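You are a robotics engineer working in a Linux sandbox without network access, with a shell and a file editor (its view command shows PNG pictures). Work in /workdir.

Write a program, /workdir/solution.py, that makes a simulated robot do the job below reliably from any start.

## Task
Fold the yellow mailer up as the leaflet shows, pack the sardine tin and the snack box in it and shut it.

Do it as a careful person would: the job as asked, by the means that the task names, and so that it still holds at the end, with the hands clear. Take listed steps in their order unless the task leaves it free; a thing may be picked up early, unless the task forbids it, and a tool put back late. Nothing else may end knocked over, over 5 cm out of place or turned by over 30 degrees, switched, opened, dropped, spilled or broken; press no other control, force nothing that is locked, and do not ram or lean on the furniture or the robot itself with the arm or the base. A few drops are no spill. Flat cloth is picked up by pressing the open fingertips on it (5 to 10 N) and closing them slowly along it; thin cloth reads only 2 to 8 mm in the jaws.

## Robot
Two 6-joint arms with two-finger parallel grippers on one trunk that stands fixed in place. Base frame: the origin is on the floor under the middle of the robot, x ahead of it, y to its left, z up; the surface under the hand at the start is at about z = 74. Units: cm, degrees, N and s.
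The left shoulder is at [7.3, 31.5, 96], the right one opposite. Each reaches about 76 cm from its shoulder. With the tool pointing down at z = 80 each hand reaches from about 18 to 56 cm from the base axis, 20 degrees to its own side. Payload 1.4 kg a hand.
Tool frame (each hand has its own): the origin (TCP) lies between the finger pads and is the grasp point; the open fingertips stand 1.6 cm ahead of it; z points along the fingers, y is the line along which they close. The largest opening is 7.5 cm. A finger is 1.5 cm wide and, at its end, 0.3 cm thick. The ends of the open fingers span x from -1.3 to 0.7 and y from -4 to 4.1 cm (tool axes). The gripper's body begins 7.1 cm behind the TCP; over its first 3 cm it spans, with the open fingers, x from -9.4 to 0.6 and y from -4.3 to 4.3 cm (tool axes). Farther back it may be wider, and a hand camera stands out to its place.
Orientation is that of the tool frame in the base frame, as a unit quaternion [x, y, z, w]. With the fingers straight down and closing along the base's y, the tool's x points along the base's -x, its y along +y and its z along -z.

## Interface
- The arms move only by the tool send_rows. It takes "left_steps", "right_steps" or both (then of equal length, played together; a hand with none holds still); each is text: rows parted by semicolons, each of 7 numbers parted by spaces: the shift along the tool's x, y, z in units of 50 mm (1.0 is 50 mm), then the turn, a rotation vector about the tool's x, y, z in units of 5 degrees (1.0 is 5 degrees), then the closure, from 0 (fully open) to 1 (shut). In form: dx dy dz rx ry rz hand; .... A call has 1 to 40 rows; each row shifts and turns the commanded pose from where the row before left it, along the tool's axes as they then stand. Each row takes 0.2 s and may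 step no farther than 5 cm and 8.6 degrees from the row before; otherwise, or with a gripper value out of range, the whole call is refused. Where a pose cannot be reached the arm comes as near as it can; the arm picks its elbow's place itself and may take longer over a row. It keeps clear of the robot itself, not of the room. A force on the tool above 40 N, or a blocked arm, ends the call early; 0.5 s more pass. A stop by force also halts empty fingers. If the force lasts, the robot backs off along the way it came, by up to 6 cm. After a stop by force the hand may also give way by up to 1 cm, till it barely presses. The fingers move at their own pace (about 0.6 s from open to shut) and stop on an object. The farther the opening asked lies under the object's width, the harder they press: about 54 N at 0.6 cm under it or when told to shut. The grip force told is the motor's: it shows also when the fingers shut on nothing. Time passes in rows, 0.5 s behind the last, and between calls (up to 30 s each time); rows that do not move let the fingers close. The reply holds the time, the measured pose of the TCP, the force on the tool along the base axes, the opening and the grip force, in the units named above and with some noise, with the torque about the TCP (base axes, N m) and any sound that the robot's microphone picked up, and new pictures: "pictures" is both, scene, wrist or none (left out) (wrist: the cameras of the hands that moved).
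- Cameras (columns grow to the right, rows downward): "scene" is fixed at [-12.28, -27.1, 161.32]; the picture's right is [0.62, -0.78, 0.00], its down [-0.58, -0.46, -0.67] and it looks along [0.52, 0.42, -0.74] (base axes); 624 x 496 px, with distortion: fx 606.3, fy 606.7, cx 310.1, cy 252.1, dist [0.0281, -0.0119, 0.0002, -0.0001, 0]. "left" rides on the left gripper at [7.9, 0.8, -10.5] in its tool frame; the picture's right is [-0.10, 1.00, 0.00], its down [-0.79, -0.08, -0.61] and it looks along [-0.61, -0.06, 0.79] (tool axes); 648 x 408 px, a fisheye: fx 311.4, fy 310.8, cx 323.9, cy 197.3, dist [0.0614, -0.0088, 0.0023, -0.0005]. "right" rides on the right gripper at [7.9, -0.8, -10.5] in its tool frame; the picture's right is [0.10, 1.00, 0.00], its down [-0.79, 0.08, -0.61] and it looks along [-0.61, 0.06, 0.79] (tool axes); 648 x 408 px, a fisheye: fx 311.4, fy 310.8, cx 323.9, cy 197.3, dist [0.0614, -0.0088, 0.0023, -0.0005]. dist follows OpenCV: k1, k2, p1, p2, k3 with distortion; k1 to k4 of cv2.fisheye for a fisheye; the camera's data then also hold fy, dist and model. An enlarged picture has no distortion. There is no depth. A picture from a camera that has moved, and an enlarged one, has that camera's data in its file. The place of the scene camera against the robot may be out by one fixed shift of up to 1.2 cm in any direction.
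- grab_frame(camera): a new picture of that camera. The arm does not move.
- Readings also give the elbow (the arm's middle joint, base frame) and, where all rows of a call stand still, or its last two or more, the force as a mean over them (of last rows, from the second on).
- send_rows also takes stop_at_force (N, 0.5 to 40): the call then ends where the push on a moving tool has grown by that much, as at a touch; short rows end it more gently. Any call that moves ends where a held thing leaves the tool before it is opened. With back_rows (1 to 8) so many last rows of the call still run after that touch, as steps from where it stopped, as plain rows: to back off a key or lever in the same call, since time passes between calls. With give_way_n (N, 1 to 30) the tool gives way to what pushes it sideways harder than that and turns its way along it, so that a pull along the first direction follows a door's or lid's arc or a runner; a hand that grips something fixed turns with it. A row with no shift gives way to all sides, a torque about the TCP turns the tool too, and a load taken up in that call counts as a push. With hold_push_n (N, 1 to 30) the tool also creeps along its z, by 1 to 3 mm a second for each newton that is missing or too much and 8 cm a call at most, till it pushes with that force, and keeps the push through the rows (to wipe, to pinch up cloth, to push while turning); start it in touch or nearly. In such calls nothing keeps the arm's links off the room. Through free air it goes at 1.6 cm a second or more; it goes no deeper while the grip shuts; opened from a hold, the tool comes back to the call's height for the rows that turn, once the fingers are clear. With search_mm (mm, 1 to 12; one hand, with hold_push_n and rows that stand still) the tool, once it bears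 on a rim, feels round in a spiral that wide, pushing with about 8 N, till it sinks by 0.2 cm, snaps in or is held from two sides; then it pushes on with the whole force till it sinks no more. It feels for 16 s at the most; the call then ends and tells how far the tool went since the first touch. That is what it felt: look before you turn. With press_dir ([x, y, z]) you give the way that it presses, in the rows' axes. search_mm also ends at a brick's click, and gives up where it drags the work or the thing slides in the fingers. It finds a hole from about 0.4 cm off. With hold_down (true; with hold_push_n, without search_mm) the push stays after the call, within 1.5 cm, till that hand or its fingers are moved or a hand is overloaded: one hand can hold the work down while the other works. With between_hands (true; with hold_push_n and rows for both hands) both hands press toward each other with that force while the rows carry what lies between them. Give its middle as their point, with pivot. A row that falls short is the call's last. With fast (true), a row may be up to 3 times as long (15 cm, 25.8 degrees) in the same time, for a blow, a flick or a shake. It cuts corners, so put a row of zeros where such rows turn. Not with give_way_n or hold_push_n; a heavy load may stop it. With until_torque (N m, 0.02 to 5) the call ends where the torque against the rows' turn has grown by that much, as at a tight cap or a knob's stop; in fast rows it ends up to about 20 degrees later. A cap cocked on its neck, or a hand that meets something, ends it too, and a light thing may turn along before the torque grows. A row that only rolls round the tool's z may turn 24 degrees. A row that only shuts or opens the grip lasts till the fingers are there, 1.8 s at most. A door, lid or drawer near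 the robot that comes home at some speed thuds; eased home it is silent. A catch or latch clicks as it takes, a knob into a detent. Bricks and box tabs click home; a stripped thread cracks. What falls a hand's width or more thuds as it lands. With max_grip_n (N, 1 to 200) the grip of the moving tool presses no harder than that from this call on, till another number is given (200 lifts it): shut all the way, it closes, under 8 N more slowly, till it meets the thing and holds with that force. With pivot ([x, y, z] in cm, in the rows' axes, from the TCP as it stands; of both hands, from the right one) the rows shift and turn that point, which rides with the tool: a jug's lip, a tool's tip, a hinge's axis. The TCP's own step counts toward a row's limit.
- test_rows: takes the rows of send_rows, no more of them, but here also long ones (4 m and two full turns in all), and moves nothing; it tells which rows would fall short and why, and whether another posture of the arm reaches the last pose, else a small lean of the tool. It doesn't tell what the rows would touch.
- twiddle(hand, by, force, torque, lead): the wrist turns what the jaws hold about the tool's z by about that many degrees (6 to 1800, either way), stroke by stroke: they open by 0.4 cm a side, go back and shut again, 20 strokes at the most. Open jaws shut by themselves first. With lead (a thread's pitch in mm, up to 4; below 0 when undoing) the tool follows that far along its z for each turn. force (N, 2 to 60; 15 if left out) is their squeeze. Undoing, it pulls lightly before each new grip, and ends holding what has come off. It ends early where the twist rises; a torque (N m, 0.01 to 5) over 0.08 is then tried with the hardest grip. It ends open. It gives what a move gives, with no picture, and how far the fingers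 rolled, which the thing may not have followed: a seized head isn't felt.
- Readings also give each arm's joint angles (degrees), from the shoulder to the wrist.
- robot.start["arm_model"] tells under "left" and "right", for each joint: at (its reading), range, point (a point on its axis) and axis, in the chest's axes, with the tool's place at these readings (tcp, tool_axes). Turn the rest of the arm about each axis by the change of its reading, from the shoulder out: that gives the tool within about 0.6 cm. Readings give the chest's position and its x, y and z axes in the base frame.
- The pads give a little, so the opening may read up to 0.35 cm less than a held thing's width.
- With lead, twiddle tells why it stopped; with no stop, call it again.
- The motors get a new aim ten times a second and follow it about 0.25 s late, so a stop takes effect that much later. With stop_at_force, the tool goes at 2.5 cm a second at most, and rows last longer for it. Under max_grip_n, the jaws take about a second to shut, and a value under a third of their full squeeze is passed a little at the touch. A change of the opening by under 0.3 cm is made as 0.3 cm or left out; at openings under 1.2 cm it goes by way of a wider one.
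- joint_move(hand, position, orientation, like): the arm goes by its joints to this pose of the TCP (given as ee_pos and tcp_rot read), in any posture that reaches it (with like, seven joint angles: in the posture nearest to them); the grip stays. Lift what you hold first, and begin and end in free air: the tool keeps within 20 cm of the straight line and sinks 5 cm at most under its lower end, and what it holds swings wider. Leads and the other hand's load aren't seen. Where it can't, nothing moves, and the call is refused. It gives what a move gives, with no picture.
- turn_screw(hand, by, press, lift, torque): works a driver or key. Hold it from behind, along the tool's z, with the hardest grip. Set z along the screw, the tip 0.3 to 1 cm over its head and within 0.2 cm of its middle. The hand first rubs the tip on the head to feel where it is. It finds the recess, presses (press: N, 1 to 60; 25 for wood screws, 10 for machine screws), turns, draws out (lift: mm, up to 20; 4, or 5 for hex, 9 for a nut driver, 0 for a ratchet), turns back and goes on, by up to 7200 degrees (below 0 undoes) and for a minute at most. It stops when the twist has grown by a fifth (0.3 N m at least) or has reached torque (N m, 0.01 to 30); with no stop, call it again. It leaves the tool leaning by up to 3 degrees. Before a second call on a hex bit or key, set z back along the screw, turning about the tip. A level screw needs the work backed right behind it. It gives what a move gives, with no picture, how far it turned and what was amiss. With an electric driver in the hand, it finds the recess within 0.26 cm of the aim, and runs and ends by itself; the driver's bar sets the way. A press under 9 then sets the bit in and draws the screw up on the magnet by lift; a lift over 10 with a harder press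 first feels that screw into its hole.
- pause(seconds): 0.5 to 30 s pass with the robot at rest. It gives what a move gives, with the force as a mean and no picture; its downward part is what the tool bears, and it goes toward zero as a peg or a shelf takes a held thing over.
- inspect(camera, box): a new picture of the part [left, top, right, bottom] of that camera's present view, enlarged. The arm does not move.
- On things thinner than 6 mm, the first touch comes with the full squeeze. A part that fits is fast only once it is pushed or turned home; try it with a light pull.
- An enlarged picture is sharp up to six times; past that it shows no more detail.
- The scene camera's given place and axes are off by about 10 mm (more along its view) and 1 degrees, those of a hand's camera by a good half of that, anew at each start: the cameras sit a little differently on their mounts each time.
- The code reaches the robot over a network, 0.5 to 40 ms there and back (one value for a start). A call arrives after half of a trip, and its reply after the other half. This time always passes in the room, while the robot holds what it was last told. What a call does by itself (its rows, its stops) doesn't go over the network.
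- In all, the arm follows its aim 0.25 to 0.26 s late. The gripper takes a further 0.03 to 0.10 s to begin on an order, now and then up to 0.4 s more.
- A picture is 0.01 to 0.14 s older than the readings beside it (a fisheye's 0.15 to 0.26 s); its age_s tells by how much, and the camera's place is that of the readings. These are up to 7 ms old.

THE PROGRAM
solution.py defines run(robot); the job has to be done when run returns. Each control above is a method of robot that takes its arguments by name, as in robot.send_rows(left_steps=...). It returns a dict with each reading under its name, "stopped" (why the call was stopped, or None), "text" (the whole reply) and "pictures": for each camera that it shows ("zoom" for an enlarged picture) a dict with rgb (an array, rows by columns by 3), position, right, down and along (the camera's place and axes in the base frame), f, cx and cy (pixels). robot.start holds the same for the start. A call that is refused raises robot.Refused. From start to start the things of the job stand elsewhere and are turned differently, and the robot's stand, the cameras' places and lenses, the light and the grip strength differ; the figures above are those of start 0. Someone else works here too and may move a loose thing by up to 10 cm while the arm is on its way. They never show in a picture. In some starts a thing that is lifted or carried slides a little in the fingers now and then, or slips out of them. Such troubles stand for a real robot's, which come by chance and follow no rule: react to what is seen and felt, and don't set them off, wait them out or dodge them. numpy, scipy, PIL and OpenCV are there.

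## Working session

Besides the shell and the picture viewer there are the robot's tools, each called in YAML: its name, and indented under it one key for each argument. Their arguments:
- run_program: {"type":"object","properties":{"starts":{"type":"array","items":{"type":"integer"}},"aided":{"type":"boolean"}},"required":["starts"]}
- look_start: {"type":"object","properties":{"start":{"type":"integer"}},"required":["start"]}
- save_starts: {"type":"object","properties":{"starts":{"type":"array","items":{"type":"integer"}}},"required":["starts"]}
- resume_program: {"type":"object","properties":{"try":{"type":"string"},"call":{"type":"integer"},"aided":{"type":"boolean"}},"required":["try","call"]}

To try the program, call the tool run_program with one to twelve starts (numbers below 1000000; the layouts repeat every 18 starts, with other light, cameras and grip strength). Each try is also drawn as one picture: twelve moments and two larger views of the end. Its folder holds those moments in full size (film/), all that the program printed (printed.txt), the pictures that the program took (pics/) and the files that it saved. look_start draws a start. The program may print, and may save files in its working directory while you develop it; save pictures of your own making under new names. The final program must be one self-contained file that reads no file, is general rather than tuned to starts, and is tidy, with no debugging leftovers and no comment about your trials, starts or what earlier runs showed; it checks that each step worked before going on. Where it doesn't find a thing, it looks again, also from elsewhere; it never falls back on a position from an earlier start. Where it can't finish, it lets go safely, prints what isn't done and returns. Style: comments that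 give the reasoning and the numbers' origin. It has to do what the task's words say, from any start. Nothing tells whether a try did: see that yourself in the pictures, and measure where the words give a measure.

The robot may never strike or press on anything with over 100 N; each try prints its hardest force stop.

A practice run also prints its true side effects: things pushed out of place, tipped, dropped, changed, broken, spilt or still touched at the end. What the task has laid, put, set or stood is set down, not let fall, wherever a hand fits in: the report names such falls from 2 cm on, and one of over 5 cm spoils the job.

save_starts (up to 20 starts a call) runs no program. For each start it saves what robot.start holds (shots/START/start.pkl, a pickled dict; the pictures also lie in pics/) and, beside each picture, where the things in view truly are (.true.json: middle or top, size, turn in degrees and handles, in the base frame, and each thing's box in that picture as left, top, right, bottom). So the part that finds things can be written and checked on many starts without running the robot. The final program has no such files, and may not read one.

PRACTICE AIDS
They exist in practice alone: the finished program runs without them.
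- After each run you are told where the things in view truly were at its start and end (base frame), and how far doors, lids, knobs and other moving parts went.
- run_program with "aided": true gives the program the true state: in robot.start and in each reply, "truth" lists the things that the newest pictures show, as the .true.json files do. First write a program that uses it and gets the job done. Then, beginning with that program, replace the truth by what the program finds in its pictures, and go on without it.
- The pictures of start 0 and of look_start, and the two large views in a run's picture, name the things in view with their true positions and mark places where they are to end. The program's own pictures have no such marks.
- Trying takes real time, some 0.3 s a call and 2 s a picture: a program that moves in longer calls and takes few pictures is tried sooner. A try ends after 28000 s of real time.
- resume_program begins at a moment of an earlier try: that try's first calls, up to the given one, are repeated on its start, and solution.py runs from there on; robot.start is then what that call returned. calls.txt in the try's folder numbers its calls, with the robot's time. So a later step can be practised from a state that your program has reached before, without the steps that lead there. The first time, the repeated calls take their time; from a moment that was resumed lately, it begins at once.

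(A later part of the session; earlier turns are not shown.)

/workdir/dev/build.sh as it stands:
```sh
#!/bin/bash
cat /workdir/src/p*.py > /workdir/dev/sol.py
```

```bash
cd /workdir && cat src/p3_vision.py; cat dev/exp.py; cat dev/lg dev/sm
```

```text
# ---------------------------------------------------------------- seeing

def camera_pose(picture):
    axes = np.array([picture["right"], picture["down"], picture["along"]]).T
    return pose(picture["position"], Rotation.from_matrix(axes).as_matrix())


# The bench as a map: x and y of its cells, 1 cm each.
MAP_X, MAP_Y = np.arange(-10.0, 96), np.arange(-75.0, 76)


class View:
    """A picture, the pose of its camera, and which of its pixels have which thing's colour."""

    def __init__(self, picture, arm=None):
        self.lens, self.arm = picture, arm
        self.camera, self.q = (arm.camera(), arm.q) if arm else (camera_pose(picture), None)
        self.blank = None       # the flat blank's frame as this camera saw it, and at which of its places
        self.rgb = cv2.GaussianBlur(picture["rgb"].astype(np.float32), (0, 0), 0.7)
        hue, saturation, value = np.moveaxis(cv2.cvtColor(self.rgb, cv2.COLOR_RGB2HSV), -1, 0)
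        self.yellow = (hue > 33) & (hue < 68) & (saturation > 0.55) & (value > 40)
        self.green = (hue > 80) & (hue < 175) & (saturation > 0.1) & (saturation < 0.6) & (value > 45)
        self.blue = ((hue > 200) & (hue < 240) & (value > 70)) * saturation
        self.red = (((hue < 13) | (hue > 340)) & (value > 30)) * saturation
        self.dark = (value < 85) & ~(self.yellow | self.green)          # a hand, mostly

    def project(self, points, camera=None):
        x, y, z = np.moveaxis(apply(inv(self.camera if camera is None else camera), points), -1, 0)
        k, r = self.lens.get("dist", np.zeros(5)), np.hypot(x, y) + 1e-9
        if self.lens.get("model") == "fisheye":
            t = np.arctan2(r, z)
            scale = t * np.polyval([k[3], k[2], k[1], k[0], 1], t * t) / r
        else:
            z = np.maximum(z, 0.7 * r)          # what lies far outside stays outside
            scale = np.polyval([k[1], k[0], 1], (r / z) ** 2) / z
        f = self.lens["f"]
        return np.stack([f * x * scale + self.lens["cx"], self.lens.get("fy", f) * y * scale + self.lens["cy"]], -1)

    def at(self, layer, points):
        """The layer's values where the points show; 0 outside the picture."""
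        return self.at_pixels(layer, self.project(points))

    @staticmethod
    def at_pixels(layer, u):
        return map_coordinates(layer.astype(np.float32), [u[..., 1], u[..., 0]], order=1)

    def from_above(self, layer, z=TABLE, xs=MAP_X, ys=MAP_Y):
        return self.at(layer, np.stack([*np.meshgrid(xs, ys, indexing="ij"), np.full((len(xs), len(ys)), z)], -1))


def footprint(frame, xs=MAP_X, ys=MAP_Y):
    """The cells that the flat blank covers."""
    return panel_at(apply(inv(frame), np.stack([*np.meshgrid(xs, ys, indexing="ij"), np.zeros((len(xs), len(ys)))], -1))) >= 0


def draw_panels():
    """The flat blank at 20 pixels a cm, each panel drawn with its number."""
    image = np.full((1400, 1400), -1, np.int16)
    for number, (*_, outline) in enumerate(PANELS.values()):
        cv2.fillPoly(image, [np.round(np.array(outline)[:, ::-1] * 20 + 700).astype(np.int32)], number)
    return image


def panel_at(points):
    i = np.clip(np.round(points[..., :2] * 20 + 700), 0, 1399).astype(int)
    return PANEL_IMAGE[i[..., 0], i[..., 1]]


def edge_samples():
    """Points every 0.6 cm along all panels' edges: panel's number, point, direction, outward direction."""
    found = []
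    for number, (*_, outline) in enumerate(PANELS.values()):
        corners = np.c_[outline, np.zeros(len(outline))]
        sense = np.sign(np.cross(corners, np.roll(corners, -1, 0))[:, 2].sum())
        for a, b in zip(corners, np.roll(corners, -1, 0)):
            along = (b - a) / length(b - a)
            for t in np.linspace(0, 1, int(length(b - a) / 0.6) + 2)[1:-1]:
                found.append((number, a + t * (b - a), along, sense * np.cross(along, [0, 0, 1])))
    return [np.array(column) for column in zip(*found)]


PANEL_IMAGE = draw_panels()
EDGE_PANEL, EDGE_POINT, EDGE_ALONG, EDGE_OUT = edge_samples()


def find_blank(views, near=None):
    """The flat blank's frame to 1 cm and 2 degrees: its shape is to be yellow, a band round it not."""
    seen = np.clip(sum(v.from_above(1.0 * v.yellow - v.green, TABLE + CARD) for v in views), -1, 1).astype(np.float32)
    cells, best = np.arange(-34.0, 35), (-np.inf,)
    for angle in np.arange(-180, 180, 4) if near is None else heading(near) + np.arange(-30, 31, 3):
        inside = footprint(flat(0, 0, angle), cells, cells).astype(np.float32)
        score = cv2.filter2D(seen, -1, 2 * inside - cv2.dilate(inside, np.ones((7, 7))), borderType=cv2.BORDER_CONSTANT)
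        i, j = np.unravel_index(score.argmax(), score.shape)
        best = max(best, (score[i, j] / inside.sum(), MAP_X[i], MAP_Y[j], angle))
    return flat(*best[1:]) if best[0] > 0.4 else None


class Item:
    """One of the goods. Both are 2 cm high; patch is the size of what has its colour, seen from above."""

    def __init__(self, name, colour, patch, width, grip, coloured_sides):
        self.name, self.colour, self.patch, self.width, self.grip = name, colour, patch, width, grip
        self.coloured_sides, self.frame = coloured_sides, None


def colour_patches(view, colour, z):
    """Outlines, seen from above at the height z, of what has the colour fully or, as under glare, faintly."""
    xs, ys = np.arange(12, 85, 0.15), np.arange(-65, 75, 0.15)
    strength = view.from_above(getattr(view, colour), z, xs, ys)
    for least in (0.33, 0.14):
        mask = cv2.morphologyEx((strength > least).astype(np.uint8), cv2.MORPH_OPEN, np.ones((3, 3)))
        for contour in cv2.findContours(cv2.morphologyEx(mask, cv2.MORPH_CLOSE, np.ones((9, 9))), cv2.RETR_EXTERNAL,
                                        cv2.CHAIN_APPROX_SIMPLE)[0]:
            j, i, columns, rows = cv2.boundingRect(contour)
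            if 25 < cv2.contourArea(contour) * 0.15 ** 2 < 200 and (strength[i:i + rows, j:j + columns] > 0.33).mean() > 0.08:
                yield (cv2.convexHull(contour)[:, 0, ::-1] * 0.15 + [xs[0], ys[0]]).astype(np.float32)


def find_item(view, item, level=0.0, expected=False):
    """The item's frame, with X along it, and by how many cm its size is off; None if it doesn't show whole."""
    eye, z, found = view.camera[:3, 3], TABLE + level + 2, []
    for shape in colour_patches(view, item.colour, z):
        if item.coloured_sides:         # the top is where the outline, laid on the top's and on the foot's level, overlaps
            foot = (eye[:2] + (shape - eye[:2]) * (eye[2] - z + 2) / (eye[2] - z)).astype(np.float32)
            area, shape = cv2.intersectConvexConvex(shape, foot)
            if area < 20:
                continue
        (x, y), (a, b), angle = cv2.minAreaRect(shape)
        frame = flat(x, y, angle if a > b else angle + 90, TABLE + level)
        off = max(abs(max(a, b) - item.patch[0]), abs(min(a, b) - item.patch[1]))
        if expected and length(item.frame[:2, 3] - [x, y]) < 4:
            off /= 2
        else:
            # A can's side may have the same size and colour, but its lid, not the bench, shows behind it.
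            around = [[7.2 * np.clip(1.5 * cosd(t), -1, 1), 4 * np.clip(1.5 * sind(t), -1, 1), 2] for t in range(0, 360, 9)]
            usual = view.green | view.yellow | view.dark | (getattr(view, item.colour) > 0.33)
            off += 5 * (1 - view.at(usual, apply(frame, around)).mean()) + 9 * (length(eye[:2] - [x, y]) > 1.7 * (eye[2] - z))
        if off < 0.8 + 0.012 * length(eye - frame[:3, 3]):
            found.append((off, frame))
    return min(found, key=lambda f: f[0])[::-1] if found else None


def panel_frames(angles):
    placed = fold(angles)
    return np.array([placed[name] for name in PANELS])


def outline(frames, eye):
    """The edge samples that stand against the background as seen from the eye (mailer's frame)."""
    F = frames[EDGE_PANEL]
    along, out = (np.einsum("nij,nj->ni", F[:, :3, :3], v) for v in (EDGE_ALONG, EDGE_OUT))
    ray = np.einsum("nij,nj->ni", F[:, :3, :3], EDGE_POINT) + F[:, :3, 3] - eye
    facing = (ray * F[:, :3, 2]).sum(1) / length(ray)
    flat_points = EDGE_POINT + np.outer(facing < 0, [0, 0, CARD])        # on the face that is seen
    ray += F[:, :3, 2] * flat_points[:, 2:]
    side = np.cross(ray, along)
    side *= (np.sign((side * out).sum(1)) / length(side))[:, None]
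    free = np.abs(facing) > 0.2
    for number, frame in enumerate(frames):
        start = apply(inv(frame), eye)
        for offset in (0.35, 0.8):
            d = (ray + offset * side) @ frame[:3, :3]
            t = (CARD / 2 - start[2]) / (d[:, 2] + 1e-9)
            free &= (t < 0) | (panel_at(start + t[:, None] * d) != number)
    return EDGE_PANEL[free], flat_points[free], side[free]


def mismatch(view, frame, angles):
    """The number of pixels that are yellow outside the mailer's model, or neither yellow nor a hand inside it."""
    inside = np.zeros(view.yellow.shape, np.uint8)
    for number, placed in enumerate(panel_frames(angles)):
        pixels = view.project(apply(frame @ placed @ pose([0, 0, CARD / 2]), EDGE_POINT[EDGE_PANEL == number]))
        cv2.fillPoly(inside, [np.round(pixels).astype(np.int32)], 1)
    return np.count_nonzero(np.where(inside, ~(view.yellow | view.dark), view.yellow))


def scan_angles(view, frame, angles, creases):
    """Tries each crease at every 8 degrees. Where the picture doesn't tell, it keeps its expected angle."""
    for name in creases:
        best = min((angles[name], *range(0, 105, 8)),
                   key=lambda a: mismatch(view, frame, {**angles, name: a}) + 150 * (a != angles[name]))
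        angles = {**angles, name: best}
    return angles


def find_edges(view, pixels, normals, reach):
    """Where, within reach along each normal, the card's yellow ends against something that is no hand."""
    s = np.arange(-reach - 4, reach + 4.01, 0.5)
    line = pixels[:, None] + s[None, :, None] * normals[:, None]
    R, G, B = (map_coordinates(view.rgb[..., c], [line[..., 1], line[..., 0]], order=1, cval=np.nan) for c in range(3))
    yellow = np.minimum(R, G) - B
    inner, outer = np.s_[:, :-16], np.s_[:, 16:]
    drop = np.nan_to_num(yellow[:, 6:-10] - yellow[:, 10:-6]) * (yellow[inner] > 35) * (yellow[outer] < 0.35 * yellow[inner])
    drop *= (G[outer] > 0.45 * G[inner]) | (G[outer] > 1.15 * R[outer])
    k, i = np.clip(drop.argmax(1), 1, drop.shape[1] - 2), np.arange(len(pixels))
    a, b, c = drop[i, k - 1], drop[i, k], drop[i, k + 1]
    found = (b > 14) & (a > 0) & (c > 0) & (b >= a) & (b >= c)
    return pixels + (s[8:-8][k] + 0.25 * (a - c) / np.where(found, a - 2 * b + c - 1e-6, 1))[:, None] * normals, found


# count: how many of the outline's points lie on an edge in the picture; share: of all that are in sight.
Fit = namedtuple("Fit", "frame angles count share")


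def fit_outline(view, frame, angles, spread, loose, reaches):
    """Moves the mailer's frame and its loose creases till its outline lies on the picture's edges.

    spread (x, y, z, three turns) and loose {crease: degrees} tell how far off these may be."""
    x, spread = np.zeros(6 + len(loose)), np.r_[spread, list(loose.values())]

    def model(x):
        return frame @ twist(x[:6]), {**angles, **{name: angles[name] + d for name, d in zip(loose, x[6:])}}

    def show(x, panels, points, shift=0):
        moved, turned = model(x)
        F = panel_frames(turned)[panels]
        return view.project(apply(moved, np.einsum("nij,nj->ni", F[:, :3, :3], points) + F[:, :3, 3] + shift))

    for reach in reaches:
        moved, turned = model(x)
        panels, points, sides = outline(panel_frames(turned), apply(inv(moved), view.camera[:3, 3]))
        pixels = show(x, panels, points)
        normals = show(x, panels, points, 0.05 * sides) - pixels
        normals /= length(normals)[:, None]
        edges, found = find_edges(view, pixels, normals, reach)
        in_sight = np.minimum(*(view.at_pixels(~view.dark, pixels + k * normals) for k in (-4, 5))) > 0.5
        panels, points, edges, normals = panels[found], points[found], edges[found], normals[found]
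        soft = max(0.5, reach / 6)
        for _ in range(4):          # Gauss-Newton; points far off count less
            pixels = show(x, panels, points)
            miss = ((edges - pixels) * normals).sum(1)
            J = np.array([((show(x + 0.01 * e, panels, points) - pixels) * normals).sum(1) / 0.01 for e in np.eye(len(x))]).T
            weight = 1 / (1 + (miss / soft) ** 2) / (3 * soft) ** 2         # neighbouring points err together
            H = J.T @ (J * weight[:, None]) + np.diag(spread ** -2.0)
            x = x + np.linalg.solve(H, J.T @ (weight * miss) - x / spread ** 2)
    count = int((np.abs(miss) < 1.5).sum())
    return Fit(*model(x), count, count / max(1, (in_sight | found).sum()))


def find_fingertips(views, mount, opening):
    """Each open finger's end in the tool frame and in the picture. Of all the pictures only the fingers stay dark."""
    bright, tips = np.percentile([v.rgb[..., 1] for v in views], 75, axis=0).astype(np.float32), []
    for sign in (1, -1):
        point = np.array([0.65, sign * (opening / 2 + 0.1), 1.55])
        u, v = np.round(views[0].project(point, mount)).astype(int)
        patch = cv2.resize(bright[v - 32:v + 40, u - 34:u + 34], None, fx=6, fy=6)
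        blobs = cv2.connectedComponents((patch < (np.percentile(patch[-40:], 15) + np.median(patch[:60])) / 2).astype(np.uint8))[1]
        if blobs[-1].any():
            finger = blobs == np.bincount(blobs[-1][blobs[-1] > 0]).argmax()
            row = np.flatnonzero(finger.any(1))[0]
            column = np.nonzero(finger[row:row + 12])[1].mean()
            tips.append((point, np.array([u - 34 + (column + 0.5) / 6 - 0.5, v - 32 + row / 6 - 0.5])))
    return tips


def calibrate(arms, views, places):
    """Fits both arms to what their cameras saw of the blank, and gives the blank's places more exactly."""
    views = {arm: [view for view in views if view.arm is arm] for arm in arms}
    tips = {arm: find_fingertips(views[arm], arm.mount, 7.5) for arm in arms}
    weights = {view: weight_torques(*chain(arm.sign, view.q)) for arm in arms for view in views[arm]}

    def blanks(x):
        return [frame @ flat(*d, 0) for frame, d in zip(places, x[48:].reshape(-1, 3))]

    def misses(x):
        out, where = [0.1 * x[48:]], blanks(x)
        for arm, fit in zip(arms, x[:48].reshape(2, 24)):
            mount = arm.mount @ twist(fit[6:12])
            for view in views[arm]:
                if view.blank:
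                    D = inv(arm.model(view.q, weights[view], fit)) @ where[view.blank[1]] @ inv(mount @ view.blank[0])
                    out += [D[:3, 3] / 0.06, np.degrees(cv2.Rodrigues(D[:3, :3])[0].ravel()) / 0.15]
            out += [(fit - FIT_MEAN) / FIT_SPREAD] + [(views[arm][0].project(p, mount) - pixel) / 0.5 for p, pixel in tips[arm]]
        return np.concatenate(out)

    best = least_squares(misses, np.concatenate([arm.fit for arm in arms] + [np.zeros(3 * len(places))]),
                         loss="soft_l1", f_scale=3, max_nfev=15)
    calibrate.rms = np.sqrt(np.mean(best.fun ** 2))
    if np.mean(best.fun ** 2) > 4:
        raise Trouble("the views of the blank don't agree")
    for arm, fit in zip(arms, best.x[:48].reshape(2, 24)):
        arm.refit(fit)
        for view in views[arm]:
            view.camera = arm.model(view.q, weights[view], fit) @ arm.mount @ twist(fit[6:12])
    return blanks(best.x)
from h import *
class D(Dev):
    k=0
    def tuck_in(s,*a):
        s.k+=1
        if s.k==1: s.box=s.box@pose([-1.7,0,0.6])
        try: super().tuck_in(*a)
        finally: s.box=flat(*s.box[:2,3],heading(s.box))
    def locate(s,*a,**k):
        s.box=flat(*s.box[:2,3],heading(s.box));return super().locate(*a,**k)
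    def attempt(s,name,f,*a):
        r=super().attempt(name,f,*a);return r
    def reopen(s,arm):
        s.save('r%d'%s.k);super().reopen(arm)
def run(robot):
    d=D(robot,load=(76,16))
    d.run(16)
#!/bin/bash
# lg try start [from-call [to-call]]
f=$(ls -d /workdir/runs/$(printf %03d $1)_start$2)/log.txt
awk -v a=${3:-0} -v b=${4:-99999} '/^#/{n=substr($1,2)+0} n>=a&&n<=b' $f | grep -vE '^#[0-9]+ (survey|rest):' | grep -vE '^\s+(~|\^|File "solution|try:)' | cut -c1-${W:-190}
#!/bin/bash
# summary: only notable lines.  sm try start...
t=$1;shift
for s in "$@"; do echo "== $s"; /workdir/dev/lg $t $s | grep -v '^#\|^SAVED' | python3 -c "
import sys,re
for l in sys.stdin:
    m=re.match(r'  MEASURE err\((.*?),(.*?),(.*?)\)',l)
    if m and 'REJ' not in l:
        e=[abs(float(x)) for x in m.groups()];A=[(float(a),float(b)) for a,b in re.findall(r'>(-?[\d.]+)/(-?[\d.]+)',l)]
        if max(e[:2])<.6 and e[2]<2.2 and all(abs(a-b)<4 or min(a,b)>78 and abs(a-b)<9 for a,b in A): continue
    print(l.rstrip()[:150])
"; done
```

```bash
cd /workdir && cp dev/exp.py bak/exp077.py && printf 'from h import *\ndef run(robot):\n    Dev(robot).run()\n' > dev/exp.py && dev/build.sh && cp dev/sol.py bak/sol077.py && dev/py dev/dry.py 66 40 -40 | tail -3
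```

```text
('press:1256', 'r', 2) {'body': 17.5}
('press:1256', 'l', -2) {'body': 17.5}
296.2 s
```

run_program:
  starts: [21,26,27,28,30,31]
  aided: true

```text
start 21: the program ran to its end; ended at 930 s after 623 calls; force stops 4, the hardest at 43 N; side effects: none; picture: runs/078_start21/film.png
truly, at the start (base frame, cm): yellow mailer middle [28.6, -4.1, 74.1], turned -79.0 degrees; sardine tin middle [58.8, 21.6, 75.0], turned 63.0 degrees; yellow mailer inside top [28.9, -4.1, 74.3], turned -79.0 degrees; snack box middle [46.9, -27.2, 75.0], turned 46.0 degrees; tomato paste can middle [45.2, 52.0, 78.3], turned -83.0 degrees; saltine stack middle [45.2, 43.2, 78.3], turned -83.0 degrees; saltine stack middle [54.0, 52.0, 78.3], turned -97.0 degrees; drying sachet pack middle [49.2, -56.0, 79.2], turned -83.0 degrees; salsa jar middle [54.0, 43.2, 78.0], turned -97.0 degrees; crossbar middle [45.2, -75.0, 75.2], turned -90.0 degrees; bag clip pack middle [57.2, -53.5, 79.2], turned -86.0 degrees; storage caddy middle [51.2, 69.5, 77.0], turned -90.0 degrees; salsa jar middle [62.8, 52.0, 78.0], turned -83.0 degrees; tomato paste can middle [62.8, 43.2, 78.3], turned -97.0 degrees; yellow mailer right inner wall middle [32.5, -24.2, 74.1], turned to 0.0 degrees (shut 90.0, open 0.0); jar label pack middle [65.2, -56.0, 79.2], turned -96.0 degrees
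truly, at the end (base frame, cm): yellow mailer middle [43.7, 2.3, 74.1], turned -94.0 degrees; sardine tin middle [33.4, 63.1, 75.0], turned -1.0 degrees; yellow mailer inside top [44.1, 2.2, 74.3], turned -94.0 degrees; snack box middle [31.8, 57.0, 75.0], turned 0.0 degrees; saltine stack middle [45.2, 43.2, 78.3], turned -83.0 degrees; tomato paste can middle [45.2, 52.0, 78.3], turned -83.0 degrees; salsa jar middle [54.0, 43.2, 78.0], turned -97.0 degrees; yellow mailer left inner wall middle [45.0, 22.6, 74.2], turned to -0.0 degrees (shut 90.0, open 0.0); yellow mailer left front ear middle [38.3, 15.4, 77.2], turned to 0.1 degrees (shut 90.0, open 0.0); yellow mailer left wall top middle [44.8, 19.2, 74.2], turned to 1.1 degrees (shut 90.0, open 0.0); drying sachet pack middle [49.2, -56.0, 79.2], turned -83.0 degrees; saltine stack middle [54.0, 52.0, 78.3], turned -97.0 degrees; yellow mailer left lid wing middle [50.9, 13.4, 86.5], turned to -0.8 degrees (shut 90.0, open 0.0); yellow mailer left outer wall middle [44.6, 15.7, 74.2], turned to 0.2 degrees (shut 90.0, open 0.0); yellow mailer left back ear middle [50.8, 14.6, 77.2], turned to -1.1 degrees (shut 90.0, open 0.0); bag clip pack middle [57.2, -53.5, 79.2], turned -86.0 degrees
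truly, parts that move: yellow mailer right inner wall turns from 90 (shut) to 0 (open) degrees: 0 at the start, 0 to 111 on the way, 88.6 at the end; yellow mailer right wall top turns from 90 (shut) to 0 (open) degrees: 0 at the start, 0 to 93.8 on the way, 90.8 at the end; yellow mailer right outer wall turns from 90 (shut) to 0 (open) degrees: 0 at the start, 0 to 90.4 on the way, 89.6 at the end; yellow mailer right front ear turns from 90 (shut) to 0 (open) degrees: -0 at the start, -0 to 163.4 on the way, 89.5 at the end; yellow mailer right back ear turns from 90 (shut) to 0 (open) degrees: 0 at the start, -12.3 to 155.3 on the way, 89.5 at the end; yellow mailer left inner wall turns from 90 (shut) to 0 (open) degrees: 0 at the start, -0.1 to 0 on the way, -0 at the end; yellow mailer left wall top turns from 90 (shut) to 0 (open) degrees: 0 at the start, 0 to 3.5 on the way, 1.1 at the end; yellow mailer left back ear turns from 90 (shut) to 0 (open) degrees: 0 at the start, -1.2 to 0 on the way, -1.1 at the end
Trying to lay the sardine tin aside: an arm could not go on.
Trying to lock the right wall: the right tabs don't click.
Trying to lock the right wall: stopped in row 4 (right hand): the force on the tool passed its limit at 41 N (the readings are from after the stop); the commanded pose is now the measured one.
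Trying to lock the right wall: stopped in row 3 (right hand): the force on the tool passed its limit at 43 N (the readings are from after the stop); the commanded pose is now the measured one.
Trying to lock the right wall: stopped in row 2 (right hand): the force on the tool passed its limit at 42 N (the readings are from after the stop); the commanded pose is now the measured one.
Trying to lock the right wall: stopped in row 2 (right hand): the force on the tool passed its limit at 42 N (the readings are from after the stop); the commanded pose is now the measured one.

start 26: the program ran to its end; ended at 1001 s after 698 calls; force stops 0; side effects: none; picture: runs/078_start26/film.png
truly, at the start (base frame, cm): yellow mailer middle [35.2, 8.8, 74.1], turned -112.0 degrees; sardine tin middle [52.4, 30.3, 75.0], turned -83.0 degrees; yellow mailer inside top [35.6, 8.6, 74.3], turned -112.0 degrees; snack box middle [56.5, -20.7, 75.0], turned -22.0 degrees; drying sachet pack middle [49.2, -46.0, 79.2], turned -83.0 degrees; saltine stack middle [45.2, 53.2, 78.3], turned -83.0 degrees; tomato paste can middle [45.2, 62.0, 78.3], turned -83.0 degrees; bag clip pack middle [57.2, -43.5, 79.2], turned -86.0 degrees; crossbar middle [45.2, -65.0, 75.2], turned -90.0 degrees; salsa jar middle [54.0, 53.2, 78.0], turned -97.0 degrees; saltine stack middle [54.0, 62.0, 78.3], turned -97.0 degrees; jar label pack middle [65.2, -46.0, 79.2], turned -96.0 degrees; stand foot middle [60.2, -65.0, 76.1], turned -90.0 degrees; storage caddy middle [51.2, 79.5, 77.0], turned -90.0 degrees; tomato paste can middle [62.8, 53.2, 78.3], turned -97.0 degrees; yellow mailer left inner wall middle [42.9, 27.7, 74.1], turned to 0.0 degrees (shut 90.0, open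 0.0)
truly, at the end (base frame, cm): drying sachet pack middle [49.2, -46.0, 79.2], turned -83.0 degrees; saltine stack middle [45.2, 53.2, 78.3], turned -83.0 degrees; yellow mailer right wall top middle [40.6, -12.1, 80.5], turned to 87.3 degrees (shut 90.0, open 0.0); bag clip pack middle [57.2, -43.5, 79.2], turned -86.0 degrees; yellow mailer right outer wall middle [40.5, -12.5, 77.3], turned to 89.6 degrees (shut 90.0, open 0.0); salsa jar middle [54.0, 53.2, 78.0], turned -97.0 degrees; tomato paste can middle [45.2, 62.0, 78.3], turned -83.0 degrees; yellow mailer right inner wall middle [40.6, -11.8, 77.4], turned to 92.0 degrees (shut 90.0, open 0.0); yellow mailer right lid wing middle [40.7, -11.2, 77.9], turned to 92.0 degrees (shut 90.0, open 0.0); yellow mailer left wall top middle [42.8, 7.8, 80.5], turned to 89.6 degrees (shut 90.0, open 0.0); crossbar middle [45.2, -65.0, 75.2], turned -90.0 degrees; yellow mailer left outer wall middle [42.9, 8.1, 77.3], turned to 89.6 degrees (shut 90.0, open 0.0); saltine stack middle [54.0, 62.0, 78.3], turned -97.0 degrees; yellow mailer left lid wing middle [42.8, 6.8, 77.9], turned to 92.7 degrees (shut 90.0, open 0.0); jar label pack middle [65.2, -46.0, 79.2], turned -96.0 degrees; tomato paste can middle [62.8, 53.2, 78.3], turned -97.0 degrees
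truly, parts that move: yellow mailer left inner wall turns from 90 (shut) to 0 (open) degrees: 0 at the start, 0 to 109.6 on the way, 89.7 at the end; yellow mailer right inner wall turns from 90 (shut) to 0 (open) degrees: 0 at the start, 0 to 112.2 on the way, 92 at the end; yellow mailer right wall top turns from 90 (shut) to 0 (open) degrees: 0 at the start, 0 to 87.9 on the way, 87.3 at the end; yellow mailer left wall top turns from 90 (shut) to 0 (open) degrees: 0 at the start, 0 to 99 on the way, 89.6 at the end; yellow mailer left front ear turns from 90 (shut) to 0 (open) degrees: -0 at the start, -0 to 156 on the way, 89.5 at the end; yellow mailer left outer wall turns from 90 (shut) to 0 (open) degrees: 0 at the start, 0 to 90.4 on the way, 89.6 at the end; yellow mailer left back ear turns from 90 (shut) to 0 (open) degrees: 0 at the start, -1.2 to 159.3 on the way, 89.6 at the end; yellow mailer front wall turns from 90 (shut) to 0 (open) degrees: 0 at the start, 0 to 117.6 on the way, 89.4 at the end
Trying to lay the snack box aside: an arm could not go on.

start 27: the program ran to its end; ended at 987 s after 686 calls; force stops 0; side effects: none; picture: runs/078_start27/film.png
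truly, at the start (base frame, cm): yellow mailer middle [36.1, 10.3, 74.1], turned -102.0 degrees; sardine tin middle [41.4, 32.4, 75.3], turned -33.0 degrees; yellow mailer inside top [36.5, 10.2, 74.3], turned -102.0 degrees; snack box middle [48.4, -22.6, 75.0], turned -152.0 degrees; yellow mailer left wall top middle [39.6, 26.9, 74.1], turned to -0.0 degrees (shut 90.0, open 0.0); yellow mailer left inner wall middle [40.3, 30.3, 74.1], turned to 0.0 degrees (shut 90.0, open 0.0); yellow mailer left outer wall middle [38.9, 23.5, 74.2], turned to 0.0 degrees (shut 90.0, open 0.0); yellow mailer left front ear middle [29.7, 24.7, 74.2], turned to -0.0 degrees (shut 90.0, open 0.0); yellow mailer left back ear middle [47.7, 20.9, 74.1], turned to 0.0 degrees (shut 90.0, open 0.0); drying sachet pack middle [49.2, -46.0, 79.2], turned -83.0 degrees; yellow mailer front wall middle [27.0, 12.2, 74.1], turned to 0.0 degrees (shut 90.0, open 0.0); yellow mailer back wall middle [45.2, 8.4, 74.1], turned to 0.0 degrees (shut 90.0, open 0.0); yellow mailer left lid wing middle [56.6, 17.8, 74.1], turned to 0.0 degrees (shut 90.0, open 0.0); saltine stack middle [45.2, 53.2, 78.3], turned -83.0 degrees; bag clip pack middle [57.2, -43.5, 79.2], turned -86.0 degrees; yellow mailer lid middle [54.2, 6.5, 74.1], turned to -0.0 degrees (shut 90.0, open 0.0)
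truly, at the end (base frame, cm): drying sachet pack middle [49.2, -46.0, 79.2], turned -83.0 degrees; saltine stack middle [45.2, 53.2, 78.3], turned -83.0 degrees; bag clip pack middle [57.2, -43.5, 79.2], turned -86.0 degrees; yellow mailer right wall top middle [40.7, -10.8, 80.5], turned to 90.2 degrees (shut 90.0, open 0.0); tomato paste can middle [45.2, 62.0, 78.3], turned -83.0 degrees; salsa jar middle [54.0, 53.2, 78.0], turned -97.0 degrees; yellow mailer right outer wall middle [40.7, -11.1, 77.3], turned to 89.6 degrees (shut 90.0, open 0.0); yellow mailer right inner wall middle [40.7, -10.4, 77.3], turned to 89.1 degrees (shut 90.0, open 0.0); yellow mailer left wall top middle [42.9, 9.1, 80.5], turned to 89.7 degrees (shut 90.0, open 0.0); crossbar middle [45.2, -65.0, 75.2], turned -90.0 degrees; yellow mailer left outer wall middle [42.9, 9.5, 77.3], turned to 89.6 degrees (shut 90.0, open 0.0); yellow mailer left inner wall middle [42.9, 8.8, 77.4], turned to 89.7 degrees (shut 90.0, open 0.0); saltine stack middle [54.0, 62.0, 78.3], turned -97.0 degrees; yellow mailer left lid wing middle [42.8, 8.3, 77.9], turned to 91.0 degrees (shut 90.0, open 0.0); jar label pack middle [65.2, -46.0, 79.2], turned -96.0 degrees; tomato paste can middle [62.8, 53.2, 78.3], turned -97.0 degrees
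truly, parts that move: yellow mailer left wall top turns from 90 (shut) to 0 (open) degrees: -0 at the start, -0 to 99.4 on the way, 89.7 at the end; yellow mailer left inner wall turns from 90 (shut) to 0 (open) degrees: 0 at the start, 0 to 109.3 on the way, 89.7 at the end; yellow mailer left outer wall turns from 90 (shut) to 0 (open) degrees: 0 at the start, 0 to 90.4 on the way, 89.6 at the end; yellow mailer left front ear turns from 90 (shut) to 0 (open) degrees: -0 at the start, -0 to 165.2 on the way, 89.5 at the end; yellow mailer left back ear turns from 90 (shut) to 0 (open) degrees: 0 at the start, -1.3 to 155.8 on the way, 89.6 at the end; yellow mailer front wall turns from 90 (shut) to 0 (open) degrees: 0 at the start, 0 to 114.8 on the way, 89.3 at the end; yellow mailer back wall turns from 90 (shut) to 0 (open) degrees: 0 at the start, 0 to 141.8 on the way, 91.1 at the end; yellow mailer left lid wing turns from 90 (shut) to 0 (open) degrees: 0 at the start, 0 to 157 on the way, 91 at the end

start 28: the program ran to its end; ended at 934 s after 652 calls; force stops 0; side effects: none; picture: runs/078_start28/film.png
truly, at the start (base frame, cm): yellow mailer middle [29.8, 2.0, 74.2], turned -60.0 degrees; sardine tin middle [46.8, 24.6, 75.2], turned 48.0 degrees; yellow mailer inside top [30.2, 2.2, 74.3], turned -60.0 degrees; snack box middle [55.6, -14.2, 75.0], turned -112.0 degrees; yellow mailer left back ear middle [31.5, 17.6, 74.2], turned to 0.0 degrees (shut 90.0, open 0.0); yellow mailer left lid wing middle [40.2, 21.2, 74.1], turned to -0.0 degrees (shut 90.0, open 0.0); drying sachet pack middle [49.2, -51.0, 79.2], turned -83.0 degrees; yellow mailer back wall middle [37.9, 6.6, 74.2], turned to 0.0 degrees (shut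 90.0, open 0.0); yellow mailer left outer wall middle [23.1, 13.7, 74.2], turned to 0.0 degrees (shut 90.0, open 0.0); yellow mailer lid middle [45.8, 11.1, 74.1], turned to -0.0 degrees (shut 90.0, open 0.0); yellow mailer left wall top middle [21.4, 16.7, 74.2], turned to -0.0 degrees (shut 90.0, open 0.0); yellow mailer left inner wall middle [19.7, 19.7, 74.2], turned to -0.0 degrees (shut 90.0, open 0.0); yellow mailer tuck flap middle [53.5, 15.4, 74.1], turned to 0.0 degrees (shut 90.0, open 0.0); bag clip pack middle [57.2, -48.5, 79.2], turned -86.0 degrees; yellow mailer left front ear middle [15.5, 8.5, 74.1], turned to 0.0 degrees (shut 90.0, open 0.0); crossbar middle [45.2, -70.0, 75.2], turned -90.0 degrees
truly, at the end (base frame, cm): saltine stack middle [45.2, 48.2, 78.3], turned -83.0 degrees; drying sachet pack middle [49.2, -51.0, 79.2], turned -83.0 degrees; tomato paste can middle [45.2, 57.0, 78.3], turned -83.0 degrees; yellow mailer right wall top middle [39.0, -11.3, 80.5], turned to 88.9 degrees (shut 90.0, open 0.0); salsa jar middle [54.0, 48.2, 78.0], turned -97.0 degrees; yellow mailer right outer wall middle [38.9, -11.6, 77.3], turned to 89.6 degrees (shut 90.0, open 0.0); yellow mailer right inner wall middle [39.0, -10.9, 77.4], turned to 90.5 degrees (shut 90.0, open 0.0); bag clip pack middle [57.2, -48.5, 79.2], turned -86.0 degrees; yellow mailer left wall top middle [41.1, 8.7, 80.5], turned to 89.7 degrees (shut 90.0, open 0.0); yellow mailer left front ear middle [37.7, 9.0, 77.2], turned to 89.5 degrees (shut 90.0, open 0.0); saltine stack middle [54.0, 57.0, 78.3], turned -97.0 degrees; yellow mailer left outer wall middle [41.1, 9.0, 77.3], turned to 89.6 degrees (shut 90.0, open 0.0); yellow mailer left lid wing middle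 [41.1, 7.7, 77.9], turned to 93.1 degrees (shut 90.0, open 0.0); tomato paste can middle [62.8, 48.2, 78.3], turned -97.0 degrees; yellow mailer lid middle [40.1, -1.3, 80.2], turned to 91.3 degrees (shut 90.0, open 0.0); crossbar middle [45.2, -70.0, 75.2], turned -90.0 degrees
truly, parts that move: yellow mailer left back ear turns from 90 (shut) to 0 (open) degrees: 0 at the start, -1.3 to 155.3 on the way, 89.6 at the end; yellow mailer left lid wing turns from 90 (shut) to 0 (open) degrees: -0 at the start, -0 to 159.5 on the way, 93.1 at the end; yellow mailer back wall turns from 90 (shut) to 0 (open) degrees: 0 at the start, 0 to 141.5 on the way, 90.9 at the end; yellow mailer left outer wall turns from 90 (shut) to 0 (open) degrees: 0 at the start, 0 to 90.4 on the way, 89.6 at the end; yellow mailer lid turns from 90 (shut) to 0 (open) degrees: -0 at the start, -4.3 to 91.3 on the way, 91.3 at the end; yellow mailer left wall top turns from 90 (shut) to 0 (open) degrees: -0 at the start, -0 to 99.2 on the way, 89.7 at the end; yellow mailer left inner wall turns from 90 (shut) to 0 (open) degrees: -0 at the start, -0 to 107.5 on the way, 89.7 at the end; yellow mailer tuck flap turns from 90 (shut) to 0 (open) degrees: 0 at the start, -0.2 to 115.1 on the way, 88.3 at the end
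Trying to lay the sardine tin aside: stopped in row 21 (left hand): the held thing left the tool; the commanded pose is now the measured one.

start 30: the program ran to its end; ended at 853 s after 540 calls; force stops 1, the hardest at 40 N; side effects: none; picture: runs/078_start30/film.png
truly, at the start (base frame, cm): yellow mailer middle [33.7, -1.3, 74.1], turned -67.0 degrees; sardine tin middle [43.9, 23.3, 75.2], turned 142.0 degrees; yellow mailer inside top [34.1, -1.2, 74.3], turned -67.0 degrees; snack box middle [55.3, -25.0, 75.0], turned 114.0 degrees; yellow mailer left wall top middle [27.0, 14.3, 74.1], turned to -0.0 degrees (shut 90.0, open 0.0); yellow mailer left outer wall middle [28.4, 11.1, 74.1], turned to -0.0 degrees (shut 90.0, open 0.0); yellow mailer left inner wall middle [25.6, 17.4, 74.1], turned to -0.0 degrees (shut 90.0, open 0.0); yellow mailer left back ear middle [37.1, 14.0, 74.1], turned to 0.0 degrees (shut 90.0, open 0.0); yellow mailer left front ear middle [20.2, 6.7, 74.1], turned to -0.0 degrees (shut 90.0, open 0.0); yellow mailer left lid wing middle [46.2, 16.6, 74.1], turned to -0.0 degrees (shut 90.0, open 0.0); yellow mailer back wall middle [42.3, 2.4, 74.1], turned to -0.0 degrees (shut 90.0, open 0.0); yellow mailer front wall middle [25.2, -5.0, 74.1], turned to 0.0 degrees (shut 90.0, open 0.0); yellow mailer lid middle [50.7, 6.0, 74.1], turned to -0.0 degrees (shut 90.0, open 0.0); drying sachet pack middle [49.2, -56.0, 79.2], turned -83.0 degrees; saltine stack middle [45.2, 43.2, 78.3], turned -83.0 degrees; yellow mailer tuck flap middle [58.7, 9.4, 74.1], turned to -0.0 degrees (shut 90.0, open 0.0)
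truly, at the end (base frame, cm): yellow mailer middle [40.1, 2.3, 74.1], turned -92.0 degrees; yellow mailer inside top [40.5, 2.3, 74.3], turned -92.0 degrees; snack box middle [32.1, 58.3, 76.3], turned -179.0 degrees; saltine stack middle [45.2, 43.2, 78.3], turned -83.0 degrees; tomato paste can middle [45.2, 52.0, 78.3], turned -83.0 degrees; yellow mailer left inner wall middle [40.9, 22.7, 74.2], turned to -0.0 degrees (shut 90.0, open 0.0); salsa jar middle [54.0, 43.2, 78.0], turned -97.0 degrees; yellow mailer left wall top middle [40.8, 19.2, 74.2], turned to -0.0 degrees (shut 90.0, open 0.0); yellow mailer left lid wing middle [46.9, 13.6, 86.5], turned to -0.7 degrees (shut 90.0, open 0.0); saltine stack middle [54.0, 52.0, 78.3], turned -97.0 degrees; yellow mailer left outer wall middle [40.6, 15.8, 74.2], turned to 0.1 degrees (shut 90.0, open 0.0); yellow mailer left front ear middle [37.1, 12.1, 77.2], turned to 96.2 degrees (shut 90.0, open 0.0); yellow mailer left back ear middle [45.4, 14.4, 77.2], turned to 30.1 degrees (shut 90.0, open 0.0); drying sachet pack middle [49.2, -56.0, 79.2], turned -83.0 degrees; tomato paste can middle [62.8, 43.2, 78.3], turned -97.0 degrees; yellow mailer right lid wing middle [45.7, -9.5, 86.5], turned to 5.9 degrees (shut 90.0, open 0.0)
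truly, parts that move: yellow mailer left wall top turns from 90 (shut) to 0 (open) degrees: -0 at the start, -0 to 3.3 on the way, -0 at the end; yellow mailer left outer wall turns from 90 (shut) to 0 (open) degrees: -0 at the start, -3.1 to 2.3 on the way, 0.1 at the end; yellow mailer left inner wall turns from 90 (shut) to 0 (open) degrees: -0 at the start, -0.1 to -0 on the way, -0 at the end; yellow mailer left back ear turns from 90 (shut) to 0 (open) degrees: 0 at the start, -1.7 to 55.7 on the way, 30.1 at the end; yellow mailer left front ear turns from 90 (shut) to 0 (open) degrees: -0 at the start, -0.1 to 164.6 on the way, 96.2 at the end; yellow mailer left lid wing turns from 90 (shut) to 0 (open) degrees: -0 at the start, -0.8 to -0 on the way, -0.7 at the end; yellow mailer back wall turns from 90 (shut) to 0 (open) degrees: -0 at the start, -0 to 143.1 on the way, 89.3 at the end; yellow mailer front wall turns from 90 (shut) to 0 (open) degrees: 0 at the start, 0 to 112.5 on the way, 89.7 at the end
Trying to raise the front wall: stopped in row 9 (left hand): the force on the tool passed its limit at 40 N (the readings are from after the stop); the commanded pose is now the measured one.
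Trying to fold in the left ears: the left back ear crease is bent by only -2 degrees.
Trying to fold in the left ears: the left back ear crease is bent by only 5 degrees.
Trying to fold in the left ears: the left back ear crease is bent by only 4 degrees.
Trying to fold in the left ears: the left back ear crease is bent by only 8 degrees.
Trying to fold in the left ears: the left back ear crease is bent by only 10 degrees.

start 31: the program ran to its end; ended at 951 s after 646 calls; force stops 0; side effects: none; picture: runs/078_start31/film.png
truly, at the start (base frame, cm): yellow mailer middle [43.0, 4.7, 74.1], turned -115.0 degrees; sardine tin middle [59.8, 37.2, 75.0], turned -148.0 degrees; yellow mailer inside top [43.4, 4.5, 74.3], turned -115.0 degrees; snack box middle [44.7, -26.7, 75.0], turned 133.0 degrees; yellow mailer right front ear middle [29.4, -3.1, 74.1], turned to -0.0 degrees (shut 90.0, open 0.0); yellow mailer right inner wall middle [34.5, -13.9, 74.1], turned to 0.0 degrees (shut 90.0, open 0.0); yellow mailer right wall top middle [35.9, -10.8, 74.1], turned to 0.0 degrees (shut 90.0, open 0.0); yellow mailer right outer wall middle [37.4, -7.6, 74.1], turned to 0.0 degrees (shut 90.0, open 0.0); yellow mailer front wall middle [34.6, 8.5, 74.1], turned to 0.0 degrees (shut 90.0, open 0.0); yellow mailer right back ear middle [46.0, -10.7, 74.1], turned to 0.0 degrees (shut 90.0, open 0.0); yellow mailer back wall middle [51.5, 0.8, 74.1], turned to -0.0 degrees (shut 90.0, open 0.0); yellow mailer right lid wing middle [55.1, -13.6, 74.1], turned to 0.0 degrees (shut 90.0, open 0.0); yellow mailer left front ear middle [40.0, 20.1, 74.1], turned to -0.0 degrees (shut 90.0, open 0.0); saltine stack middle [60.2, 48.2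, 78.3], turned -83.0 degrees; yellow mailer lid middle [59.8, -3.0, 74.1], turned to -0.0 degrees (shut 90.0, open 0.0); yellow mailer left outer wall middle [48.7, 16.9, 74.1], turned to 0.0 degrees (shut 90.0, open 0.0)
truly, at the end (base frame, cm): yellow mailer right wall top middle [40.0, -10.6, 80.5], turned to 88.2 degrees (shut 90.0, open 0.0); yellow mailer right outer wall middle [40.0, -10.9, 77.3], turned to 89.6 degrees (shut 90.0, open 0.0); yellow mailer right inner wall middle [40.0, -10.2, 77.4], turned to 91.1 degrees (shut 90.0, open 0.0); yellow mailer left wall top middle [41.7, 9.4, 80.5], turned to 89.3 degrees (shut 90.0, open 0.0); yellow mailer left outer wall middle [41.7, 9.7, 77.3], turned to 89.6 degrees (shut 90.0, open 0.0); saltine stack middle [60.2, 48.2, 78.3], turned -83.0 degrees; yellow mailer left lid wing middle [41.7, 8.5, 77.9], turned to 91.2 degrees (shut 90.0, open 0.0); tomato paste can middle [60.2, 57.0, 78.3], turned -83.0 degrees; drying sachet pack middle [64.2, -51.0, 79.2], turned -83.0 degrees; yellow mailer lid middle [40.9, -0.6, 80.2], turned to 91.1 degrees (shut 90.0, open 0.0); yellow mailer front wall middle [34.7, -0.1, 77.3], turned to 89.3 degrees (shut 90.0, open 0.0); yellow mailer tuck flap middle [35.0, -0.1, 77.2], turned to 88.5 degrees (shut 90.0, open 0.0); yellow mailer back wall middle [46.9, -1.1, 77.3], turned to 91.1 degrees (shut 90.0, open 0.0); salsa jar middle [69.0, 48.2, 78.0], turned -97.0 degrees
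truly, parts that move: yellow mailer right front ear turns from 90 (shut) to 0 (open) degrees: -0 at the start, -0 to 159.1 on the way, 89.5 at the end; yellow mailer right inner wall turns from 90 (shut) to 0 (open) degrees: 0 at the start, 0 to 112.1 on the way, 91.1 at the end; yellow mailer right wall top turns from 90 (shut) to 0 (open) degrees: 0 at the start, 0 to 89.7 on the way, 88.2 at the end; yellow mailer right outer wall turns from 90 (shut) to 0 (open) degrees: 0 at the start, 0 to 90.4 on the way, 89.6 at the end; yellow mailer front wall turns from 90 (shut) to 0 (open) degrees: 0 at the start, 0 to 115.9 on the way, 89.3 at the end; yellow mailer right back ear turns from 90 (shut) to 0 (open) degrees: 0 at the start, -10.3 to 161.9 on the way, 89.6 at the end; yellow mailer back wall turns from 90 (shut) to 0 (open) degrees: -0 at the start, -0.4 to 140.9 on the way, 91.1 at the end; yellow mailer right lid wing turns from 90 (shut) to 0 (open) degrees: 0 at the start, 0 to 158 on the way, 91.7 at the end
```

```bash
cd /workdir && dev/sm 78 21 26 27 28 30 31
```

```text
== 21
SURVEY [4, 4] rms 1.91 err [-0.21 -0.37] -0.9 cpu 2
ROOM {'far': 68, 'left': 38, 'right': -43}
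TROUBLE lay the sardine tin aside | an arm could not go on ['park:1515', 'deliver:1501']
SURVEY [10, 10] rms 0.85 err [0.77 1.33] 2.2 cpu 3
  MEASURE err(-0.16,0.12,0.3) prior(0.2,0.2,-0) front 12>9.3/0.0 180 0.95
  MEASURE err(-0.19,0.16,0.3) prior(0.6,0.2,-0) front 70>70.3/66.1 195 0.95
TROUBLE lock the right wall | the right tabs don't click ['roll_side:1243', 'lock_side:1270']
  MEASURE err(-0.15,0.00,-0.2) prior(-0.3,-0.4,1) back 84>83.2/83.5 right outer 48>85.0/89.7 right inner 55>55.0/103.4 right top 35>34.9/75.7 131 0.63
TROUBLE lock the right wall | stopped in row 4 (right hand): the force on the tool passed its limit at 41 N (the readings are from after the ['roll_si
  MEASURE err(-0.30,0.07,0.2) prior(0.0,0.0,0) back 84>88.1/88.4 right outer 48>84.3/89.6 right inner 55>55.0/90.2 right top 35>34.9/89.1 136 0.64
TROUBLE lock the right wall | stopped in row 3 (right hand): the force on the tool passed its limit at 43 N (the readings are from after the ['roll_si
  MEASURE err(-0.47,0.08,-0.3) prior(-0.2,0.2,0) back 88>87.7/88.5 right outer 48>84.7/89.6 right inner 55>55.0/87.4 right top 35>34.9/91.9 146 0.7
TROUBLE lock the right wall | stopped in row 2 (right hand): the force on the tool passed its limit at 42 N (the readings are from after the ['roll_si
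  MEASURE err(-0.41,0.25,0.7) prior(-0.4,0.3,1) back 88>87.4/88.5 right outer 48>84.5/89.5 right inner 55>55.0/88.3 right top 35>34.9/91.0 147 0.67
TROUBLE lock the right wall | stopped in row 2 (right hand): the force on the tool passed its limit at 42 N (the readings are from after the ['roll_si
GAVE UP lock the right wall
END lBE-1 lFE0 lI-0 lW-1 lO0 lP1 L0 rW7 T-0 t 930
== 26
SURVEY [4, 4] rms 0.49 err [-0.86 -0.39] -0.2 cpu 1
ROOM {'far': 68, 'left': 47, 'right': -33}
TROUBLE lay the snack box aside | an arm could not go on ['park:1515', 'deliver:1501']
SURVEY [10, 10] rms 0.67 err [-0.58  0.66] 0.2 cpu 3
SHOWN 32
SHOWN 38
DONE
END lW93 rP87 t 1000
== 27
SURVEY [4, 4] rms 0.63 err [-1.   -0.95] -1.1 cpu 1
ROOM {'far': 66, 'left': 54, 'right': -33}
SURVEY [10, 10] rms 0.91 err [-1.41  0.41] -1.6 cpu 3
  MEASURE err(-0.08,0.05,0.6) prior(0.4,0.1,0) front 72>72.3/65.2 190 0.95
  MEASURE err(-0.15,0.14,0.7) prior(-0.1,0.0,1) front 72>71.7/65.2 184 0.94
SHOWN 36
SHOWN 40
DONE
END rW95 t 987
== 28
SURVEY [3, 4] rms 0.58 err [ 0.39 -0.89] -1.5 cpu 1
ROOM {'far': 66, 'left': 42, 'right': -38}
TROUBLE lay the sardine tin aside | stopped in row 21 (left hand): the held thing left the tool; the commanded pose is now the measured one ['park:151
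SURVEY [9, 10] rms 0.78 err [ 0.13 -1.12] -1.1 cpu 3
SHOWN 35
SHOWN 40
  MEASURE err(-0.20,0.04,-1.4) prior(-0.2,0.2,-0) lid 2>2.5/1.0 tuck 41>46.0/40.8 119 0.56
DONE
END lW93 t 934
== 30
SURVEY [4, 4] rms 1.17 err [-0.67  0.9 ] 1.4 cpu 1
ROOM {'far': 65, 'left': 40, 'right': -42}
SURVEY [10, 10] rms 0.88 err [0.15 2.07] 2.1 cpu 3
TROUBLE raise the front wall | stopped in row 9 (left hand): the force on the tool passed its limit at 40 N (the readings are from after the  ['raise_
  MEASURE err(0.65,-0.64,-2.1) prior(0.1,-0.3,-0) back 88>88.0/88.3 68 0.42
  MEASURE err(0.16,-4.74,-1.9) prior(0.5,-0.7,-2) back 88>84.2/89.0 left front ear 88>88.0/89.4 left back ear 88>-1.9/23.4 89 0.43
TROUBLE fold in the left ears | the left back ear crease is bent by only -2 degrees ['fold_ears:1206', 'require:1003']
  MEASURE err(0.48,-2.86,-0.6) prior(0.1,-4.7,-1) back 84>86.1/89.0 54 0.41
  MEASURE err(0.39,-2.98,-0.6) prior(0.4,-3.0,-1) back 86>86.1/89.2 left front ear 88>88.0/88.5 left back ear 88>88.0/28.5 55 0.3 REJECTED
  MEASURE err(0.10,-6.08,-1.4) prior(0.3,-3.0,-1) back 86>82.2/89.2 left front ear 88>87.7/88.5 left back ear 88>5.1/28.5 93 0.44
TROUBLE fold in the left ears | the left back ear crease is bent by only 5 degrees ['fold_ears:1206', 'require:1003']
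  MEASURE err(-0.02,-5.86,-0.8) prior(-0.0,-5.9,-1) back 82>82.2/89.2 47 0.36 REJECTED
  MEASURE err(0.38,-3.14,-1.7) prior(-0.0,-5.9,-1) back 82>82.8/89.2 54 0.44
  MEASURE err(0.11,-4.59,-1.5) prior(0.4,-3.3,-2) back 83>84.5/89.2 left front ear 88>88.0/88.2 left back ear 88>4.4/29.9 74 0.43
TROUBLE fold in the left ears | the left back ear crease is bent by only 4 degrees ['fold_ears:1206', 'require:1003']
  MEASURE err(0.22,-4.59,-2.3) prior(0.2,-4.6,-2) back 84>84.5/89.2 52 0.38 REJECTED
  MEASURE err(0.26,-3.08,-3.6) prior(0.2,-4.6,-2) back 84>84.5/89.2 59 0.46
  MEASURE err(0.03,-3.12,-2.7) prior(0.0,-3.1,-3) back 85>84.5/89.3 left front ear 88>88.0/88.3 left back ear 88>88.0/30.1 60 0.32 REJECTED
  MEASURE err(0.17,-5.72,-1.1) prior(0.0,-3.1,-3) back 85>82.6/89.3 left front ear 88>87.8/88.3 left back ear 88>8.2/30.1 86 0.43
TROUBLE fold in the left ears | the left back ear crease is bent by only 8 degrees ['fold_ears:1206', 'require:1003']
  MEASURE err(0.69,-2.75,-2.0) prior(0.0,-5.5,-1) back 83>86.0/89.3 56 0.42
  MEASURE err(0.61,-2.90,-1.8) prior(0.6,-2.9,-2) back 86>86.0/89.3 left front ear 88>88.0/96.2 left back ear 88>88.0/30.1 57 0.32 REJECTED
  MEASURE err(0.15,-5.54,-1.3) prior(0.6,-2.9,-2) back 86>82.4/89.3 left front ear 88>87.9/96.2 left back ear 88>10.1/30.1 83 0.42
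TROUBLE fold in the left ears | the left back ear crease is bent by only 10 degrees ['fold_ears:1206', 'require:1003']
GAVE UP fold in the left ears
END lBE30 lFE96 lI-0 lW-1 lO0 lP-0 L0 rW6 T-1 t 853
== 31
SURVEY [4, 4] rms 1.09 err [-0.08  0.53] -0.3 cpu 1
ROOM {'far': 78, 'left': 75, 'right': -35}
SURVEY [10, 10] rms 1.09 err [-1.04 -0.76] -1.9 cpu 2
  MEASURE err(-0.10,-0.01,-0.1) prior(0.4,0.1,-0) front 60>60.0/66.1 173 0.88
  MEASURE err(-0.06,0.11,0.1) prior(-0.1,-0.0,-0) front 60>60.0/66.1 175 0.89
SHOWN 34
SHOWN 43
  MEASURE err(-0.27,0.00,-0.2) prior(0.0,-0.1,0) lid 1>1.4/-0.5 tuck 0>8.1/-0.0 129 0.61
  MEASURE err(-0.29,0.06,-0.8) prior(-0.3,0.1,-0) lid 1>5.0/1.5 tuck 41>48.0/39.1 144 0.64
DONE
END  t 951
```

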